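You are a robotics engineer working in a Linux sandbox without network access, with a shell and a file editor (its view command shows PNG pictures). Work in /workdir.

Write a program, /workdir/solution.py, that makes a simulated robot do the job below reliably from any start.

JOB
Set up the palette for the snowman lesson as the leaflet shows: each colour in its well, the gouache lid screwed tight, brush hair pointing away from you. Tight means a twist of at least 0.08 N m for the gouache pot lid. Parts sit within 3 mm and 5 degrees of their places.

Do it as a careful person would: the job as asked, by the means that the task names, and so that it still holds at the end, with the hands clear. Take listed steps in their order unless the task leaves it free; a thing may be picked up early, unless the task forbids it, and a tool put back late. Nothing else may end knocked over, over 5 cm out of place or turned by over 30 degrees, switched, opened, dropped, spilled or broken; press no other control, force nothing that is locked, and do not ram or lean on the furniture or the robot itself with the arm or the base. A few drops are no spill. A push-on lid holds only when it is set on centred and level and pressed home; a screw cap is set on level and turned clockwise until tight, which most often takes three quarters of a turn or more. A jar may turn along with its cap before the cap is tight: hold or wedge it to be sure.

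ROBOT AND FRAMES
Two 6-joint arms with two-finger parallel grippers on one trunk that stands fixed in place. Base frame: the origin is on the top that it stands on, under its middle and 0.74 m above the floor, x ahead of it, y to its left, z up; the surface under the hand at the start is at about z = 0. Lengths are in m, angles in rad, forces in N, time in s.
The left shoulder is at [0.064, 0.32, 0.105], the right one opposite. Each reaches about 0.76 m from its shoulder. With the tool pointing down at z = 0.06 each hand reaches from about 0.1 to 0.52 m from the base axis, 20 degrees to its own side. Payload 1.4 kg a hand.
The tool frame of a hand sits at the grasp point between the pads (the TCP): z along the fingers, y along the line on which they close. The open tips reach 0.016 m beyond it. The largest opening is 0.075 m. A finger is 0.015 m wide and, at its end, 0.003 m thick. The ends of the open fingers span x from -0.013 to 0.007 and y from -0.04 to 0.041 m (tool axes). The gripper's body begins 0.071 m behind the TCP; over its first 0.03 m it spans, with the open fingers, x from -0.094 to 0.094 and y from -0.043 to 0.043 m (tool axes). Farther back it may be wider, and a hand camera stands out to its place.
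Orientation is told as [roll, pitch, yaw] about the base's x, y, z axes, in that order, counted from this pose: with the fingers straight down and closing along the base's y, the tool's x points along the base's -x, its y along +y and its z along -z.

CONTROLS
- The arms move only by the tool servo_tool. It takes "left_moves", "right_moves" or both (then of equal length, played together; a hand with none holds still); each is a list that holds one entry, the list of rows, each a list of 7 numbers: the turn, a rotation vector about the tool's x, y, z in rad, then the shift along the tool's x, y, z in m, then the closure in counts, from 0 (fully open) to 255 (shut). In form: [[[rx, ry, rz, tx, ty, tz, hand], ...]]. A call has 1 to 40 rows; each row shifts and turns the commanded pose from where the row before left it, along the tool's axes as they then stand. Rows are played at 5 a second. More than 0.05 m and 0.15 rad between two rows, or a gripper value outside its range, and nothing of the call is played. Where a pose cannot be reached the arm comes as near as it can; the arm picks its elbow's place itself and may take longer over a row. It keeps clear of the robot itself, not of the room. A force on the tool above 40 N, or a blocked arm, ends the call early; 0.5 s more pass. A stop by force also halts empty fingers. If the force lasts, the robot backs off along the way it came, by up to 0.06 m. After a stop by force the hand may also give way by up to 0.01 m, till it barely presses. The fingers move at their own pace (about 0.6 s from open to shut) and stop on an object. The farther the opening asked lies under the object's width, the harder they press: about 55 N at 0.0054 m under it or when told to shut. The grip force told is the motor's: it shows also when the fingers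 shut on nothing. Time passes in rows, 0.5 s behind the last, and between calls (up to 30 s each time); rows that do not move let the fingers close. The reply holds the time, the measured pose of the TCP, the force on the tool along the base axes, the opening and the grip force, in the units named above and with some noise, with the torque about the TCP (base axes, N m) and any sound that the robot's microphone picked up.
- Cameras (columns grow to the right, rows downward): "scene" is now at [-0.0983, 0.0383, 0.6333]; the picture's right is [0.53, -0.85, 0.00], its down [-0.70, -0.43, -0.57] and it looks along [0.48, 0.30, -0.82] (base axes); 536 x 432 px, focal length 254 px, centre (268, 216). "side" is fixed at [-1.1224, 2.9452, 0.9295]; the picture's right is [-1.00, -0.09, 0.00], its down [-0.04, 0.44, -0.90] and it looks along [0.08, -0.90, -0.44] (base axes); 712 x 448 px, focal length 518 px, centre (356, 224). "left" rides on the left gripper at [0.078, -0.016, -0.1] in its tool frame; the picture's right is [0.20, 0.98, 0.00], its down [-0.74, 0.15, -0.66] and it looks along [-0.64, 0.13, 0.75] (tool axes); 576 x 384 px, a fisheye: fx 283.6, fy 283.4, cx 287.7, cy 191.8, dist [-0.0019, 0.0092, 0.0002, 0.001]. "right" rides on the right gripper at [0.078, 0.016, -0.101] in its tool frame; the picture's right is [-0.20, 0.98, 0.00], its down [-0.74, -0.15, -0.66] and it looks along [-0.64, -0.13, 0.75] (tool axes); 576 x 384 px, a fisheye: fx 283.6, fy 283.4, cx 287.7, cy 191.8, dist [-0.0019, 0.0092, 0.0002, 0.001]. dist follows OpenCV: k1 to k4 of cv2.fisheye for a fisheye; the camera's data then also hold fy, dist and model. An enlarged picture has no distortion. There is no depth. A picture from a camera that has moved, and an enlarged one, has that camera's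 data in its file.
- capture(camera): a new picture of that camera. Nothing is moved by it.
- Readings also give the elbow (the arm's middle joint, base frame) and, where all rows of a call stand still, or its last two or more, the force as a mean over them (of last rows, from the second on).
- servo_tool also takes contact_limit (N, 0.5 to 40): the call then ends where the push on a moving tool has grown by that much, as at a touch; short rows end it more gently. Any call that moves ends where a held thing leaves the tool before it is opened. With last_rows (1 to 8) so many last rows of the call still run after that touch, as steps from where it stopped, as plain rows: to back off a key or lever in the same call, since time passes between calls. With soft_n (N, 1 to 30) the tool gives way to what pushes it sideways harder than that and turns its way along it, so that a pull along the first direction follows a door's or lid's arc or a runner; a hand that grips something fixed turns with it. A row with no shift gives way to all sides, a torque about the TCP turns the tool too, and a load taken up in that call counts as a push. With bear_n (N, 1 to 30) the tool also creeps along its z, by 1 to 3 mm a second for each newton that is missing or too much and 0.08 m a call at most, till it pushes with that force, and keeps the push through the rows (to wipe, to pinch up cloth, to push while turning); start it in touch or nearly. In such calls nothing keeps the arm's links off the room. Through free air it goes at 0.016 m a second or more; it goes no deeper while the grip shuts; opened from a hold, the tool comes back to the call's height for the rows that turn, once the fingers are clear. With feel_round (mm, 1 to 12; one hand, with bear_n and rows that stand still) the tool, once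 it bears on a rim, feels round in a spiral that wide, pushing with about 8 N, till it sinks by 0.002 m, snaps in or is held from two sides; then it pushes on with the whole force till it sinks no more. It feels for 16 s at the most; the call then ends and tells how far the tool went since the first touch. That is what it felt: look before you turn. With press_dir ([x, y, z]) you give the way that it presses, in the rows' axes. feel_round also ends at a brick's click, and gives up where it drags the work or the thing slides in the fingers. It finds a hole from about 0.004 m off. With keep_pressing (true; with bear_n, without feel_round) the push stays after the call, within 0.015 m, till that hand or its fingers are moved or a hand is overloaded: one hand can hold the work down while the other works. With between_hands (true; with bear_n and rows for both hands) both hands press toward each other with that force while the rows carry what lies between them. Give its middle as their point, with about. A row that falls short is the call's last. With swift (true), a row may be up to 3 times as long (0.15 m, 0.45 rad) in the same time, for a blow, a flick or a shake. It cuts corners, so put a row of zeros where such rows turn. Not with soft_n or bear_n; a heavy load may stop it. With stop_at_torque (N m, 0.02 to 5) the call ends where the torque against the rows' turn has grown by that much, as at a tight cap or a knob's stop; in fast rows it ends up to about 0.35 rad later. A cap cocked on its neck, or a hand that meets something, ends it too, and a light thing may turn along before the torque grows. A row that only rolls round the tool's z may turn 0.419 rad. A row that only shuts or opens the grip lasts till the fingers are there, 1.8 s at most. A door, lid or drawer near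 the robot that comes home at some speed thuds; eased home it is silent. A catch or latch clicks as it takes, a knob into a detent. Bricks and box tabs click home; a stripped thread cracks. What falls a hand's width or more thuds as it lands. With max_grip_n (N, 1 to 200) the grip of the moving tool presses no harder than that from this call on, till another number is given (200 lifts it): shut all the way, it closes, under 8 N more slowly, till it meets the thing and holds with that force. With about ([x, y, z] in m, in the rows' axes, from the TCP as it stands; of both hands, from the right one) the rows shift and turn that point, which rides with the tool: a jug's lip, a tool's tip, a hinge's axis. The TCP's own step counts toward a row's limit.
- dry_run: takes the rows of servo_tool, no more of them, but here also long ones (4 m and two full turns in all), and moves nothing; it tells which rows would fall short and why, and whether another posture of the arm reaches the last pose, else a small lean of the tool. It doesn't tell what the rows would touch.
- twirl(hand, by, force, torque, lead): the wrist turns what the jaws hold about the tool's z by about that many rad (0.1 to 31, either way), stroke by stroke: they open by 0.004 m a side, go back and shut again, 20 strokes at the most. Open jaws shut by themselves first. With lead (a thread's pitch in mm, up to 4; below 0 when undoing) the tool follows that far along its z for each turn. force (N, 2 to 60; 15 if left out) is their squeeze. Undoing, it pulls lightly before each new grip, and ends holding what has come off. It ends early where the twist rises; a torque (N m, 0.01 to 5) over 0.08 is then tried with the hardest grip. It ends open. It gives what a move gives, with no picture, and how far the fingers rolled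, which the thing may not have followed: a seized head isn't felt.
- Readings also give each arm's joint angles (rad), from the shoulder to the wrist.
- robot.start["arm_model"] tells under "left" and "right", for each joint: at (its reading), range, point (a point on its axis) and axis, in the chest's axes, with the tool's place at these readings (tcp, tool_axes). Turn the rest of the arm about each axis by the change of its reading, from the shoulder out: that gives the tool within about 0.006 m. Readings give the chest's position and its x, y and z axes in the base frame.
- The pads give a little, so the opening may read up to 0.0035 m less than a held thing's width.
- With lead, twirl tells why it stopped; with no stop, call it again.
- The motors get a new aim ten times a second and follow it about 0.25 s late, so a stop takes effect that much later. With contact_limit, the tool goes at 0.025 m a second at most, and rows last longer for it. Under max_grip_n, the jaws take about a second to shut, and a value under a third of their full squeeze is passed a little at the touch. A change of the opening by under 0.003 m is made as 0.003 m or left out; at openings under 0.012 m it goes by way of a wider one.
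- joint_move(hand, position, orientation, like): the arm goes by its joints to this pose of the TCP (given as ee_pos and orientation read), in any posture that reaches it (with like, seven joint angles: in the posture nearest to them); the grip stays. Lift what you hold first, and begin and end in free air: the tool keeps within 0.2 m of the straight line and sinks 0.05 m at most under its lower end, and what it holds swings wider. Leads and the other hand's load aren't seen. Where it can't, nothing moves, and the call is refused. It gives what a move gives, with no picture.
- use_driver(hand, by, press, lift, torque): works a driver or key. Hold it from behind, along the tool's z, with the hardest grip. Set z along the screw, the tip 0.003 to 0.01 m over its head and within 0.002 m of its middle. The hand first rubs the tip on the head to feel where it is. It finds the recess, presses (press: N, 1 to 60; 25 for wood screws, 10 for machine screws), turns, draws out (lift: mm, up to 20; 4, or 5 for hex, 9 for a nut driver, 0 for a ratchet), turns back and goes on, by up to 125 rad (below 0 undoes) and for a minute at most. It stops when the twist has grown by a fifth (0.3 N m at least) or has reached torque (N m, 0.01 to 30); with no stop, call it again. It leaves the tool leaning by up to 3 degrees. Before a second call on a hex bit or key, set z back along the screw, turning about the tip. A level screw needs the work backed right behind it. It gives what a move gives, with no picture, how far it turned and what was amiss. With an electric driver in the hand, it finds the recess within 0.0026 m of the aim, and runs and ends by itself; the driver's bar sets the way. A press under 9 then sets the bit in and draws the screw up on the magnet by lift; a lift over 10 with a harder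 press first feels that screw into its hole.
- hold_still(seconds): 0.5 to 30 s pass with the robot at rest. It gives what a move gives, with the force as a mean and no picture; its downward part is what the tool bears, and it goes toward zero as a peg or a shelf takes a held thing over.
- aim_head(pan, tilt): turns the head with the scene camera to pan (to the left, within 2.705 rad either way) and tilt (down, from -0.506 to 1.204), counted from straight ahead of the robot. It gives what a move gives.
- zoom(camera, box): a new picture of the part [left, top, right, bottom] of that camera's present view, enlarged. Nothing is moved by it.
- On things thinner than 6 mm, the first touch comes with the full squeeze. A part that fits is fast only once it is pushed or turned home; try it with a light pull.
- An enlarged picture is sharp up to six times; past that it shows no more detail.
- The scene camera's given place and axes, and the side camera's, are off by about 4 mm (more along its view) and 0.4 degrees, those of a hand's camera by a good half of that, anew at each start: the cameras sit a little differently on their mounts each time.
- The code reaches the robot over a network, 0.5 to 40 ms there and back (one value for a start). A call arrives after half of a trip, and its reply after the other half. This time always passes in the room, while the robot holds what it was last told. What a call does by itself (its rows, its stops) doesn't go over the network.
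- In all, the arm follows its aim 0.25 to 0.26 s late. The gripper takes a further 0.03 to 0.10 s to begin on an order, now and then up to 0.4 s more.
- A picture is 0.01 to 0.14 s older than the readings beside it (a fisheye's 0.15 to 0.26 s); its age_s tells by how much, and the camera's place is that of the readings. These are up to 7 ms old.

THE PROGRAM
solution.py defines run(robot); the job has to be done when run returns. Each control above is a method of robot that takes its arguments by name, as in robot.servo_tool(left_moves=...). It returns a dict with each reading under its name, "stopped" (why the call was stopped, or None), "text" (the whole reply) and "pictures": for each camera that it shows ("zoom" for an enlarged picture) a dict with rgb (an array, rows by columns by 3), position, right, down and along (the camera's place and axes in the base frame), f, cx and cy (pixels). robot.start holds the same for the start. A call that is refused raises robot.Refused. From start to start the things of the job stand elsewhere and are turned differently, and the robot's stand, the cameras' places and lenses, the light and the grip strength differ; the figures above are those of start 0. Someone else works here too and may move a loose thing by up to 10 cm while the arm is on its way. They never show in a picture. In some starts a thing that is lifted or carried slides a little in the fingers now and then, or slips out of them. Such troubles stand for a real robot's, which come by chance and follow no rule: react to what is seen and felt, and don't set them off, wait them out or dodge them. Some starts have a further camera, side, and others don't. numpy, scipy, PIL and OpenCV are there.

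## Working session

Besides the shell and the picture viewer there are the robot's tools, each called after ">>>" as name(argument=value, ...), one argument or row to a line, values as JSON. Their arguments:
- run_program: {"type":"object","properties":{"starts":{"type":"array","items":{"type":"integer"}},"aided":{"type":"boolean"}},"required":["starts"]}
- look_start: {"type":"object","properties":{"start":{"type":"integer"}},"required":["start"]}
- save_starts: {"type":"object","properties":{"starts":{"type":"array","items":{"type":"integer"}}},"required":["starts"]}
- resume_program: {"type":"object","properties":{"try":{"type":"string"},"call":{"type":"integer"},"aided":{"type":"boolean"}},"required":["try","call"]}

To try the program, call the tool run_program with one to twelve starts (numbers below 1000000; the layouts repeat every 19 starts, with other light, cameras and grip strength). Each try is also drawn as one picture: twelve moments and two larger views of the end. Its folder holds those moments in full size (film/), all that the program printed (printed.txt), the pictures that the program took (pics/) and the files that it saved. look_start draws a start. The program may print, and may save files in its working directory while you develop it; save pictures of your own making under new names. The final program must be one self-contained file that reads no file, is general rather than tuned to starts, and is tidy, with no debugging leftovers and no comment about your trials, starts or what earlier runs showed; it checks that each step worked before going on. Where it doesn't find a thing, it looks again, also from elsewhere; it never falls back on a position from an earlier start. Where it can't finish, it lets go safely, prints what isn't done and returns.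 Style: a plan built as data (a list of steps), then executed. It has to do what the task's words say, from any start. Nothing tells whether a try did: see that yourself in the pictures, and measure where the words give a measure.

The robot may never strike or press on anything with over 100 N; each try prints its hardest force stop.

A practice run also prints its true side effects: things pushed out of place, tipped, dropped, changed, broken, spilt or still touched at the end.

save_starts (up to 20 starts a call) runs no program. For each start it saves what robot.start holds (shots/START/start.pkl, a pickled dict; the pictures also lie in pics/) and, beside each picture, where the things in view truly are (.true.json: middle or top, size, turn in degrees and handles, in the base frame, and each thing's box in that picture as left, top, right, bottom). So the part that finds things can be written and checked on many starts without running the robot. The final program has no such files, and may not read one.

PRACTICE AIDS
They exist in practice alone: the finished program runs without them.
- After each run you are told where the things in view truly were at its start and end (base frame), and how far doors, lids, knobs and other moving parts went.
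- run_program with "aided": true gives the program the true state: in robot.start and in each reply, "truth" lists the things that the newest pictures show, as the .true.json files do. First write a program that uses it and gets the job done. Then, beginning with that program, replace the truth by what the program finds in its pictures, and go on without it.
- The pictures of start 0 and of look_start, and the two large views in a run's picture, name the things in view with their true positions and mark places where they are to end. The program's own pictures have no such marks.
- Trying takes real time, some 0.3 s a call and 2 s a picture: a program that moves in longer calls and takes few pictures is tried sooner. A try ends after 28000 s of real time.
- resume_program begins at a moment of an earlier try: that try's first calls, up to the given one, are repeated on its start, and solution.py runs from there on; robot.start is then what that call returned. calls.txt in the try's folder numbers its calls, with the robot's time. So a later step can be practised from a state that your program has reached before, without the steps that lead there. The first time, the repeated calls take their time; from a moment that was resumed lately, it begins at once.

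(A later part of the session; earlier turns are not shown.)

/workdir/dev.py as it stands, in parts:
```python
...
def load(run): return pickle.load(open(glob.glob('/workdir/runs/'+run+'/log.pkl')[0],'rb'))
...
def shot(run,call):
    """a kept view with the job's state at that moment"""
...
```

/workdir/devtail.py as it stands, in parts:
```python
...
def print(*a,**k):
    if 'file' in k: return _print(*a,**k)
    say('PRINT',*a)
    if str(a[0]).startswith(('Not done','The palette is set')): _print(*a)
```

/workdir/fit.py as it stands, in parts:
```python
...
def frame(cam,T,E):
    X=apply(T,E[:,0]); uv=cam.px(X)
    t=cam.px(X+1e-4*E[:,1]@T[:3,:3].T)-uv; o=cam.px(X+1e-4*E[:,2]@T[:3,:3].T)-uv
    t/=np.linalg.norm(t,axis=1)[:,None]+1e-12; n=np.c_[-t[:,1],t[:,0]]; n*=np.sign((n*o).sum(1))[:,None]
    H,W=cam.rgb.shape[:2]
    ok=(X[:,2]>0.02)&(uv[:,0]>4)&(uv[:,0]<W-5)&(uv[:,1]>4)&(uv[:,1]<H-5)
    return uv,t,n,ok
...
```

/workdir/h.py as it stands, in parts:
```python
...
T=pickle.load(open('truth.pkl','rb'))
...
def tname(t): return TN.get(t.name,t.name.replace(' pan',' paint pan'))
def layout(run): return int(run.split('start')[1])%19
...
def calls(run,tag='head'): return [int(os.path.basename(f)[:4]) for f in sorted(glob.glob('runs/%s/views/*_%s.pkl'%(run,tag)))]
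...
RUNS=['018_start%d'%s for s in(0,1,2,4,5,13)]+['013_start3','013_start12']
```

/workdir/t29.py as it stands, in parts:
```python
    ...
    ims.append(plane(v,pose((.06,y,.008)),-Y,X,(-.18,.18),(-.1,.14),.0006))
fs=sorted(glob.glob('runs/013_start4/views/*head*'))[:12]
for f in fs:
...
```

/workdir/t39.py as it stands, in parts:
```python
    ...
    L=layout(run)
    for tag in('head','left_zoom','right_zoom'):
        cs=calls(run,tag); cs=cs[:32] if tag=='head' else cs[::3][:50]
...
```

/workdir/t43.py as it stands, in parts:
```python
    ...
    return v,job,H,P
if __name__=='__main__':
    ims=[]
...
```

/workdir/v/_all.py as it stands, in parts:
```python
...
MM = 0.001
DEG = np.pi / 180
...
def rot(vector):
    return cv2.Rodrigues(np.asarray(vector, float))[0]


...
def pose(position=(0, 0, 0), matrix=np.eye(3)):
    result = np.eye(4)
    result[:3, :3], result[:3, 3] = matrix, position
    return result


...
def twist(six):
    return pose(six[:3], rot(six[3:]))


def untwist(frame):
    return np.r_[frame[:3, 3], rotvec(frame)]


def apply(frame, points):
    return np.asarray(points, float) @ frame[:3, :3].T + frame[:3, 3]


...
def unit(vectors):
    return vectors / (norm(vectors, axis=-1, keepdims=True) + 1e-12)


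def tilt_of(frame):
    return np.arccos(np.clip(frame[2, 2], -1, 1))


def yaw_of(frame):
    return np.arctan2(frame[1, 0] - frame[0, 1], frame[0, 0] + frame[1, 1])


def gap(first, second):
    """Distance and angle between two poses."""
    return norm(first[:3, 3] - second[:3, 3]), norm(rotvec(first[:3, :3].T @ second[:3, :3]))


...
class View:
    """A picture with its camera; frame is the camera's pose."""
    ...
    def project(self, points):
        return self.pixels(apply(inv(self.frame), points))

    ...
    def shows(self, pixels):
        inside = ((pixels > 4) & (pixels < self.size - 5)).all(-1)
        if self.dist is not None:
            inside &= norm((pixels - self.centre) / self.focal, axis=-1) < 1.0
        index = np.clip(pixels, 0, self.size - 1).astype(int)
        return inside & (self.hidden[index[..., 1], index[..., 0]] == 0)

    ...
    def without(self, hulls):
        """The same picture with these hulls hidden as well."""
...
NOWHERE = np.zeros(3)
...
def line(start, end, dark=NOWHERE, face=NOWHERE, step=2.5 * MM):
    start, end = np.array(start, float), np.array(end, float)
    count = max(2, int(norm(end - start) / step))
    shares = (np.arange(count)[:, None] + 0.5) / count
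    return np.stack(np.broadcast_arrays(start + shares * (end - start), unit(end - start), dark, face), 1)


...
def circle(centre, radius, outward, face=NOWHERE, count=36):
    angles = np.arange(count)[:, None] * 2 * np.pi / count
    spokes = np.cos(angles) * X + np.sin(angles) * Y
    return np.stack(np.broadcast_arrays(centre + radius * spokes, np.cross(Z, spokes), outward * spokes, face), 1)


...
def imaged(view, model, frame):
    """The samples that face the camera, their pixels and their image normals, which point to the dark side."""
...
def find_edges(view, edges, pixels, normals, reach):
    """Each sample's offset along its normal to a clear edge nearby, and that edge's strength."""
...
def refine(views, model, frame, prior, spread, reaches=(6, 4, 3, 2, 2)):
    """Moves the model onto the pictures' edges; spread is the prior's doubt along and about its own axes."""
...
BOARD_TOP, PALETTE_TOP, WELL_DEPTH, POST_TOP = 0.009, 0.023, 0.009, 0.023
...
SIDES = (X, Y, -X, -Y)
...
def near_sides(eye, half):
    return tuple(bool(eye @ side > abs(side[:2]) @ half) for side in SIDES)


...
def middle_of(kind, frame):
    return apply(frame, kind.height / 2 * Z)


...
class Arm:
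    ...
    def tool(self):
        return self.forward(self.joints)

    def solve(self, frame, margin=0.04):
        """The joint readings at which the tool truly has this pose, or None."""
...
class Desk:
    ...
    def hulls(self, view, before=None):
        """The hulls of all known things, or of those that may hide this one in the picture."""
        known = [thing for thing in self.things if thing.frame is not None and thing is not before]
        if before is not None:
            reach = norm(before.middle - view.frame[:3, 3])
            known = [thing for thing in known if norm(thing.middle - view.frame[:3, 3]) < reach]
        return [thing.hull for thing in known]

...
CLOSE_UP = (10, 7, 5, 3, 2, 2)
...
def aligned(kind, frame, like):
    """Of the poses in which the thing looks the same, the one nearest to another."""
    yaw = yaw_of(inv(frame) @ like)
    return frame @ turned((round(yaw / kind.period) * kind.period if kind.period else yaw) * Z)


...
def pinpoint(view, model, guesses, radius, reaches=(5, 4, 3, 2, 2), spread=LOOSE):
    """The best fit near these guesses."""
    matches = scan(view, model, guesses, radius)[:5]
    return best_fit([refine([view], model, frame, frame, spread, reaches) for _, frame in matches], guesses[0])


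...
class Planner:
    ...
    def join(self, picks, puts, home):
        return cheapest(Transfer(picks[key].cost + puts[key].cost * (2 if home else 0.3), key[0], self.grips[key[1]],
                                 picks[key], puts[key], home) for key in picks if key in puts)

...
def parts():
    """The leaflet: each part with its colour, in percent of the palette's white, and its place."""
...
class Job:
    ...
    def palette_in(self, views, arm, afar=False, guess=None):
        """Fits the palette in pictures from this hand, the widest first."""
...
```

View /workdir/v/a.png

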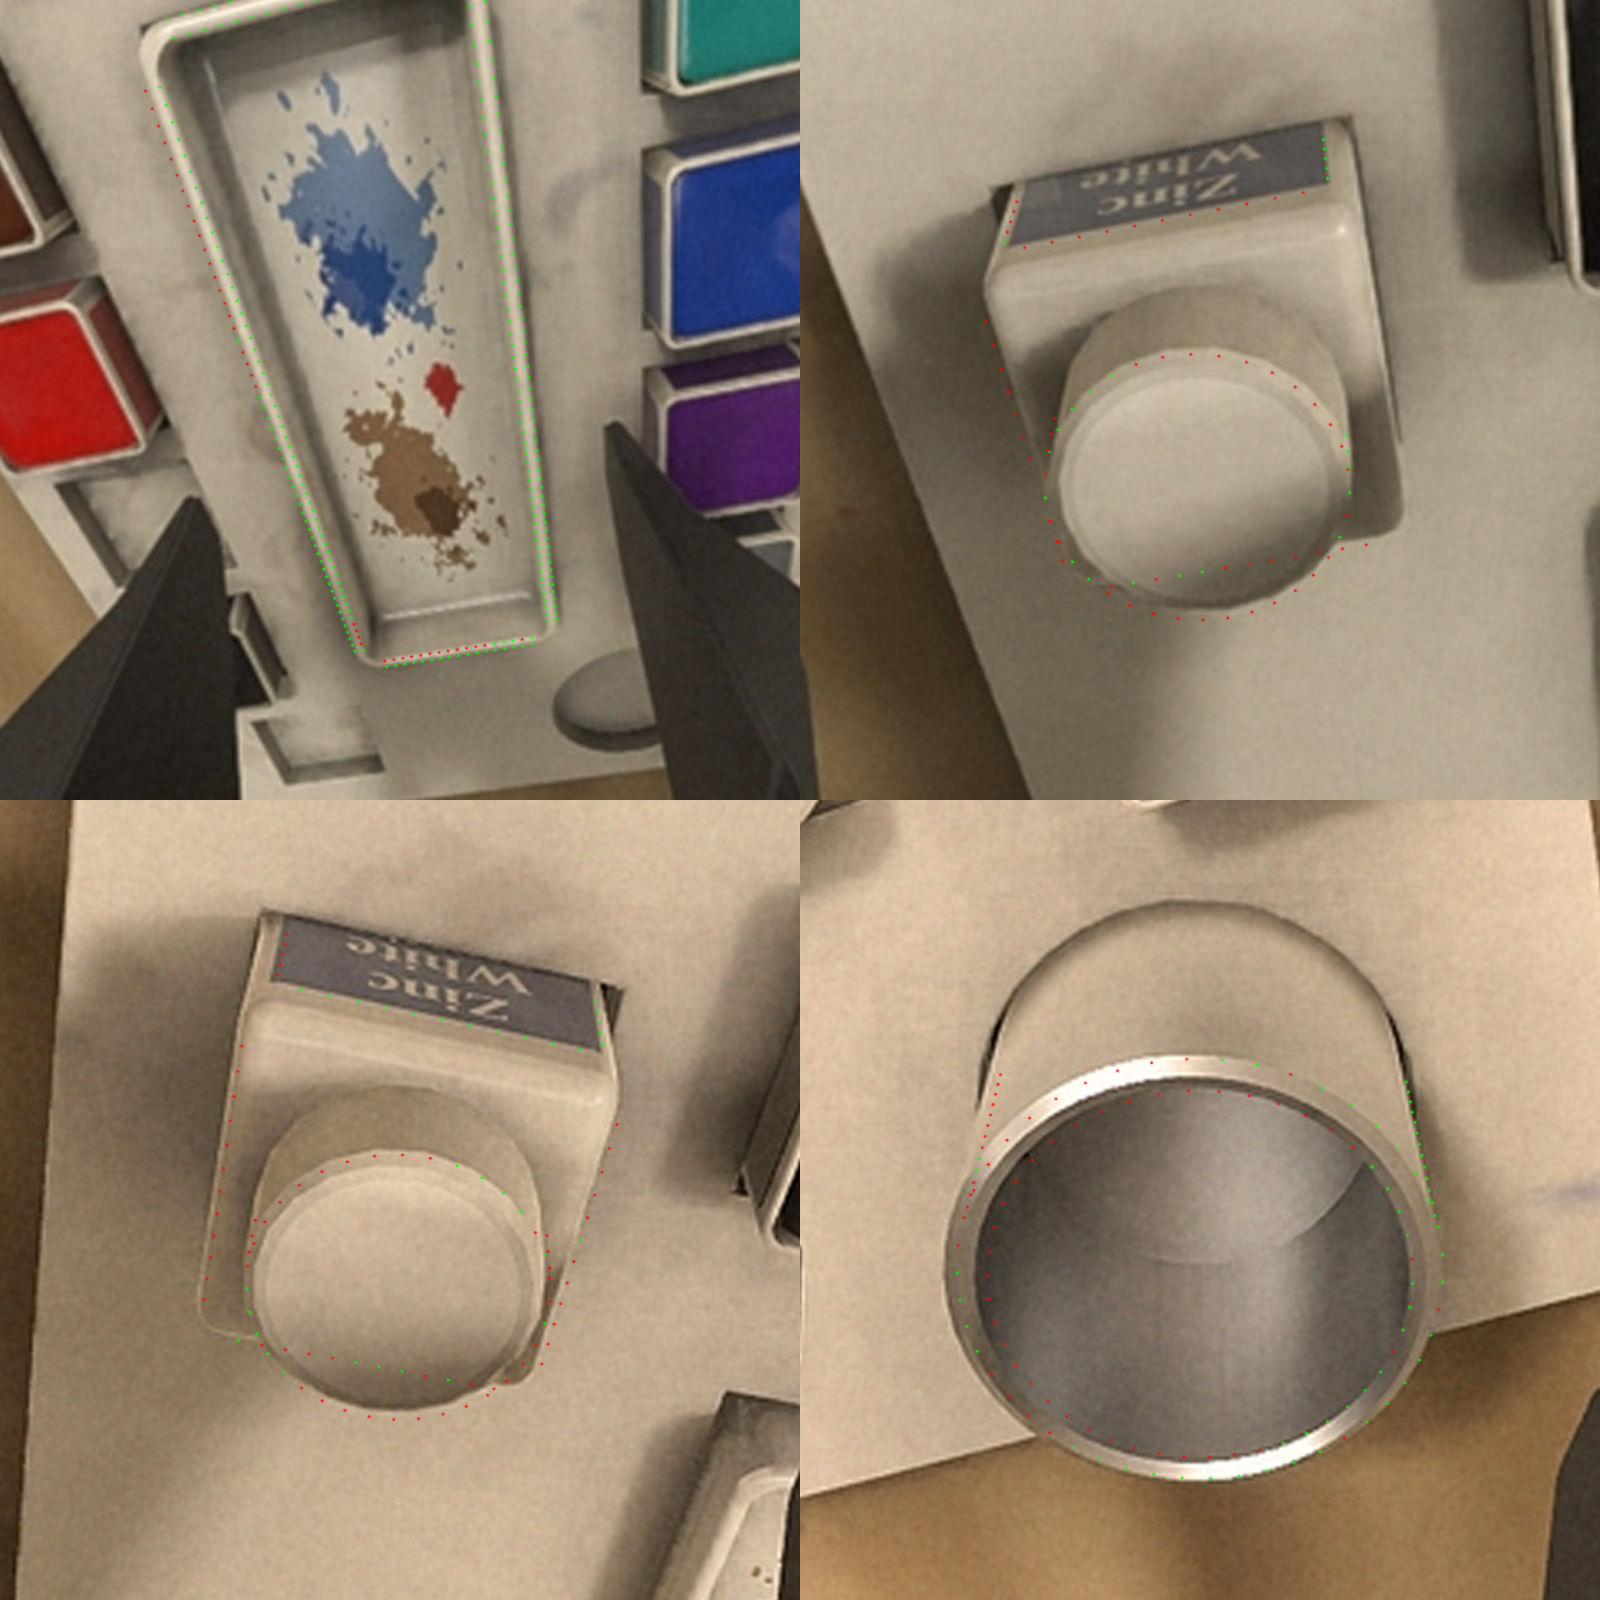

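```bash
cd /workdir && cat > t44.py <<'EOF'
"""collects close views of a thing: (view, frame, prior sd, tag)"""
from h import *
def collect(name,runs):
    out=[]
    for run in runs:
        L=layout(run); seen=set()
        for tag in('left_zoom','right_zoom'):
            for c in calls(run,tag):
                d=pickle.load(open('runs/%s/views/%04d_%s.pkl'%(run,c,tag),'rb')); st=d['state']['things'][name]
                if st['frame'] is None: continue
                V=View.__new__(View); V.__dict__.update(d['view']); k=next(t for t in parts() if t.name==name)
                arm=d['state']['arms'][tag[0]=='r']; held=arm['load']==name
                m=middle_of(k.kind,st['frame']); loc=apply(inv(V.frame),m); px=V.project(m)
                if not held and (loc[2]<.05 or norm(loc)>.24 or np.abs(px/V.size-.5).max()>.33): continue
                x=d['truth'].get(tname(k))
                if x and x.get('tilt',0)>1: continue
                v,job=shot(run,c); t=job.things[name]; arm=job.arms[tag[0]=='r']
                if held: F=arm.tool@arm.hold; F=pose(F[:3,3],rot(yaw_of(F)*Z)) ; sd=np.r_[4*MM,4*MM,4*MM,.9*DEG,.9*DEG,3*DEG]; kind='hand'
                else:
                    H=job.desk.palette@t.home
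                    if gap(H,t.frame)[0]<.006 and x and abs(x['centre'][2]-(PALETTE_TOP+middle_of(t.kind,t.home)[2]))<.001:
                        P=job.palette_in([v],arm); P=refine([v.without(job.desk.hulls(v))],palette_edges,P.frame,P.frame,np.repeat([3*MM,1*DEG],3),(3,2,2))
                        if P.score<.8: continue
                        F=aligned(t.kind,P.frame@t.home,t.frame); sd=np.r_[.6*MM,.6*MM,.25*MM,.25*DEG,.25*DEG,1.5*DEG]; kind='seat'
                    else:
                        f=pinpoint(v,t.kind.edges,[t.frame],.02,CLOSE_UP)
                        if f.score<.6 or tilt_of(f.frame)>6*DEG: continue
                        F=pose(f.frame[:3,3],rot(yaw_of(f.frame)*Z)); sd=np.r_[4*MM,4*MM,3*MM,.5*DEG,.5*DEG,3*DEG]; kind='rest'
                v=v.without(job.desk.hulls(v,t)); v.spread={}
                out.append((run,c,kind,v,F,sd))
    return out
if __name__=='__main__':
    for name in sys.argv[1:]:
        o=collect(name,RUNS+['013_start4']); 
        for x in o: x[3].image=None
        pickle.dump(o,open('v/views_%s.pkl'%name.split()[-1],'wb')); print(name,{k:sum(x[2]==k for x in o) for k in('hand','seat','rest')})
EOF
cat > dims2.py <<'EOF'
from h import *
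def views_of(key):
    o=pickle.load(open('v/views_%s.pkl'%key,'rb'))
    for x in o: x[3].image=cv2.GaussianBlur(x[3].rgb.astype(np.float32),(0,0),0.7)
    return o
def fitdims(O,groups,p0,sp,names,level=.0105,reaches=(7,5,3,3,2,2)):
    """groups(p,eye)-> dict name->edges (same sample counts for all p). Schur-reduced Gauss-Newton."""
    p=np.array(p0,float); p0=p.copy(); Fs=[x[4] for x in O]; N=len(p); sp=np.broadcast_to(sp,N)
    for R in reaches:
        A=np.diag(1/sp**2); b=(p-p0)/sp**2; back=[]; stats={}
        for j,(run,c,kind,v,F0,sd) in enumerate(O):
            F=Fs[j]; eye=apply(inv(F),v.frame[:3,3]); G=groups(p,eye); E=np.concatenate(list(G.values())); lab=np.concatenate([[k]*len(e) for k,e in G.items()])
            keep=((unit(eye-E[:,0])*E[:,3]).sum(1)>.2)|~E[:,3].any(1)
            if kind=='seat': keep&=E[:,0,2]>level
            if hasattr(groups,'visible'): keep&=groups.visible(E,eye)
            idx=np.where(keep)[0]; e,uv,n=imaged(v,lambda _:E[idx],F); ok=v.shows(uv); idx,e,uv,n=idx[ok],e[ok],uv[ok],n[ok]
            if len(idx)<8: back.append(None); continue
            o,con=find_edges(v,e,uv,n,R); f=lambda pp,FF:((v.project(apply(FF,np.concatenate(list(groups(pp,eye).values()))[idx,0]))-uv)*n).sum(1)
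            Jp=np.stack([f(p+1e-2*a,F)/1e-2 for a in np.eye(N)],1); Jf=np.stack([f(p,F@twist(1e-5*a))/1e-5 for a in np.eye(6)],1)
            w=np.minimum(con/.06,1)/(1+(o/(.5*R))**2)**2/(.8*R)**2; r=-o
            D=Jf.T@(Jf*w[:,None])+np.diag(1/sd**2); g=Jf.T@(w*r)+untwist(inv(F0)@F)/sd**2; C=Jp.T@(Jf*w[:,None]); Di=inv(D)
            A+=Jp.T@(Jp*w[:,None])-C@Di@C.T; b=b+Jp.T@(w*r)-C@Di@g; back.append((Di,g,C))
            ag=np.minimum(con/.06,1)*np.exp(-.5*(o/.8)**2)
            for k in set(lab[idx]): stats.setdefault((k,kind),[]).append(ag[lab[idx]==k].mean())
        dp=-np.linalg.solve(A,b); p=p+dp
        Fs=[F if k is None else F@twist(-k[0]@(k[1]+k[2].T@dp)) for F,k in zip(Fs,back)]
    print(' '.join('%s=%.2f(%.2f)'%x for x in zip(names.split(),p,np.sqrt(np.diag(inv(A))))))
    for k in sorted({k for k,_ in stats}): print('  ',k,' '.join('%s %.2f'%(q,np.mean(stats[k,q])) for q in('hand','seat','rest') if (k,q) in stats),end=';')
    print(); return p,Fs
def fl(a,b,dark=NOWHERE,face=NOWHERE,n=12):
    a,b=np.array(a,float),np.array(b,float); return line(a,b,dark,face,step=norm(b-a)/(n+.5))
def al(side,off,h,length,dark,face=NOWHERE,n=12):
    m,r=MM*(off*side+h*Z),MM*length*np.cross(Z,side); return fl(m-r,m+r,dark,face,n)
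def add(G,k,e): G[k]=np.concatenate([G[k],e]) if k in G else e
EOF
cat > t45.py <<'EOF'
from dims2 import *
def dish(p,eye):
    Lo,Wo,z,Li,Wi,Lf,Wf,Ln,Wn=p; G={}
    for side,near,(o,i,f,n_,length,n),nm in zip(SIDES,near_sides(eye,(.079,.032)),((Lo,Li,Lf,Ln,21,18),(Wo,Wi,Wf,Wn,66,40))*2,('end','side')*2):
        if near: add(G,nm+' foot',al(side,f,0,length,NOWHERE,NOWHERE,n)); add(G,nm+' near-inner',al(side,n_,z,length,-side,n=n))
        else: add(G,nm+' outer',al(side,o,z,length,side,n=n)); add(G,nm+' inner',al(side,i,z,length,-side,n=n))
    return G
fitdims(views_of('dish'),dish,[74.8,28,20.5,72.3,25.5,73.4,26.6,72.3,25.5],1.0,'Lo Wo z Li Wi Lf Wf Ln Wn')
def pot(p,eye):
    hw,zb,zt,so,sz,rf,zf,rn,zn,ri,zi,rs,cv=p; G={}; t=unit(eye*[1,1,0])
    for side,near in zip(SIDES,near_sides(eye,(.019,.019))):
        u=np.cross(Z,side)
        if near:
            add(G,'label top',al(side,18,zt,14.5,-Z,side)); add(G,'label bottom',al(side,18,zb,14.5,Z,side))
            for s in(1,-1): add(G,'label side',fl(MM*(18*side+s*hw*u+3*Z),MM*(18*side+s*hw*u+24*Z),-s*u,side,8))
            add(G,'foot',al(side,17.5,0,14,side,side))
        else: add(G,'shoulder',al(side,so,sz,14,NOWHERE))
    for nm,r,z,sel in(('neck far',rf,zf,-1),('neck near',rn,zn,1),('paint',ri,zi,0)):
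        c=circle(z*MM*Z,r*MM,0); d=circle(NOWHERE,1,0)[:,0]@t; add(G,nm,c[sel*d>.1] if sel else c)
    for s in(1,-1):
        k=rot(s*np.arccos(min(1,.014/norm(eye[:2])))*Z)@t; add(G,'neck side',fl(MM*(rs*k+35*Z),MM*(rs*k+44*Z),n=4))
    nears=near_sides(eye,(.019,.019))
    for k in range(4):
        if nears[k]!=nears[(k+1)%4]:
            c=SIDES[k]+SIDES[(k+1)%4]; d=unit((eye-.015*c)*[1,1,0]); n=np.cross(Z,d); n*=np.sign(n@c); q=(18-cv)*c+cv*n
            add(G,'corner',fl(MM*(q+3*Z),MM*(q+27*Z),n=8))
    return G
def visible(E,eye):
    s=eye-E[:,0]; ok=np.ones(len(E),bool)
    for z in(.036,.04,.044,.046):
        q=E[:,0]+s*((z-E[:,0,2])/s[:,2])[:,None]; ok&=(norm(q[:,:2],axis=1)>.0146)|(E[:,0,2]>.033)
    return ok
pot.visible=visible
fitdims(views_of('pot'),pot,[15.8,2,25.2,17.9,30.5,13.4,45.5,13.9,45.5,12,45.5,14,3],1.0,'hw zb zt so sz rf zf rn zn ri zi rs cv')
def dip(p,eye):
    ri,zi,rj,zj,ro,zo,rn,zn,rs,rf=p; G={}; t=unit(eye*[1,1,0]); d=circle(NOWHERE,1,0,count=48)[:,0]@t
    for nm,r,z,sel,o in(('inner near',ri,zi,1,-1),('inner far',rj,zj,-1,-1),('outer far',ro,zo,-1,0),('outer near',rn,zn,1,0),('foot',rf,0,1,0)):
        add(G,nm,circle(z*MM*Z,r*MM,o,count=48)[sel*d>(.4 if nm=='foot' else 0)])
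    for s in(1,-1):
        k=rot(s*np.arccos(min(1,.025/norm(eye[:2])))*Z)@t; add(G,'side',fl(MM*(rs*k+2*Z),MM*(rs*k+44*Z),n=14))
    return G
fitdims(views_of('dipper'),dip,[21.9,46,21.9,46,25,46,25,46,24.9,24.9],1.0,'ri zi rj zj ro zo rn zn rs rf')
EOF
export OMP_NUM_THREADS=1; time python t44.py 'mixing dish' 'gouache pot' dipper && time python t45.py
```

```text
mixing dish {'hand': 23, 'seat': 9, 'rest': 17}
gouache pot {'hand': 17, 'seat': 31, 'rest': 12}
dipper {'hand': 20, 'seat': 19, 'rest': 13}
Lo=74.96(0.17) Wo=27.74(0.06) z=20.72(0.30) Li=72.04(0.16) Wi=25.33(0.06) Lf=74.27(0.26) Wf=26.84(0.25) Ln=71.98(0.26) Wn=25.66(0.20)
   end foot hand 0.45 rest 0.85;   end inner hand 0.84 seat 0.92 rest 0.69;   end near-inner hand 0.96 seat 0.98 rest 0.84;   end outer hand 0.45 seat 0.83 rest 0.79;   side foot rest 0.74;   side inner hand 0.64 seat 0.90 rest 0.83;   side near-inner seat 0.77 rest 0.74;   side outer hand 0.69 seat 0.91 rest 0.91;
hw=15.78(0.03) zb=2.66(0.10) zt=25.04(0.12) so=18.06(0.04) sz=29.56(0.19) rf=13.31(0.08) zf=45.37(0.15) rn=13.89(0.04) zn=45.05(0.15) ri=12.45(0.03) zi=45.26(0.11) rs=13.92(0.03) cv=2.61(0.11)
   corner hand 0.62 seat 0.69 rest 0.83;   foot hand 0.71 rest 0.60;   label bottom hand 0.72 rest 0.75;   label side hand 0.55 seat 0.74 rest 0.86;   label top hand 0.71 seat 0.87 rest 0.91;   neck far hand 0.60 seat 0.54 rest 0.63;   neck near hand 0.61 seat 0.56 rest 0.67;   neck side hand 0.81 seat 0.75 rest 0.80;   paint hand 0.49 seat 0.37 rest 0.37;   shoulder hand 0.67 seat 0.68 rest 0.87;
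ri=22.00(0.04) zi=45.67(0.15) rj=22.14(0.07) zj=45.81(0.15) ro=25.01(0.08) zo=45.84(0.15) rn=25.09(0.04) zn=45.98(0.15) rs=25.09(0.04) rf=24.78(0.09)
   foot hand 0.57 rest 0.72;   inner far hand 0.56 seat 0.83 rest 0.93;   inner near hand 0.41 seat 0.65 rest 0.65;   outer far hand 0.57 seat 0.65 rest 0.70;   outer near hand 0.57 seat 0.81 rest 0.91;   side hand 0.70 seat 0.75 rest 0.65;
real	0m18.220s
user	0m16.008s
sys	0m1.685s

real	0m17.897s
user	0m16.903s
sys	0m0.392s
```

```bash
cd /workdir && ls && wc -l src/*.py
```

```text
__pycache__
build.py
dev.py
devrun.py
devtail.py
dims.py
dims2.py
e1.py
e2.py
e3.py
e4.py
ed.py
fit.py
h.py
lib.py
mont.py
pics
runs
shots
solution.py
src
start0
t1.py
t10.py
t11.py
t12.py
t13.py
t14.py
t15.py
t16.py
t17.py
t18.py
t19.py
t2.py
t20.py
t21.py
t22.py
t23.py
t24.py
t25.py
t26.py
t27.py
t28.py
t29.py
t3.py
t30.py
t31.py
t32.py
t33.py
t34.py
t35.py
t36.py
t37.py
t38.py
t39.py
t4.py
t40.py
t41.py
t42.py
t43.py
t44.py
t45.py
t5.py
t6.py
t7.py
t8.py
t9.py
tr.sh
truth.pkl
v
x1.py
x2.py
x3.py
x4.py
x5.py
  100 src/a_geometry.py
  247 src/b_vision.py
  152 src/c_shapes.py
  284 src/d_arm.py
  143 src/e_desk.py
  191 src/f_finding.py
   67 src/g_motion.py
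  235 src/h_grasps.py
  616 src/i_job.py
 2035 total
```

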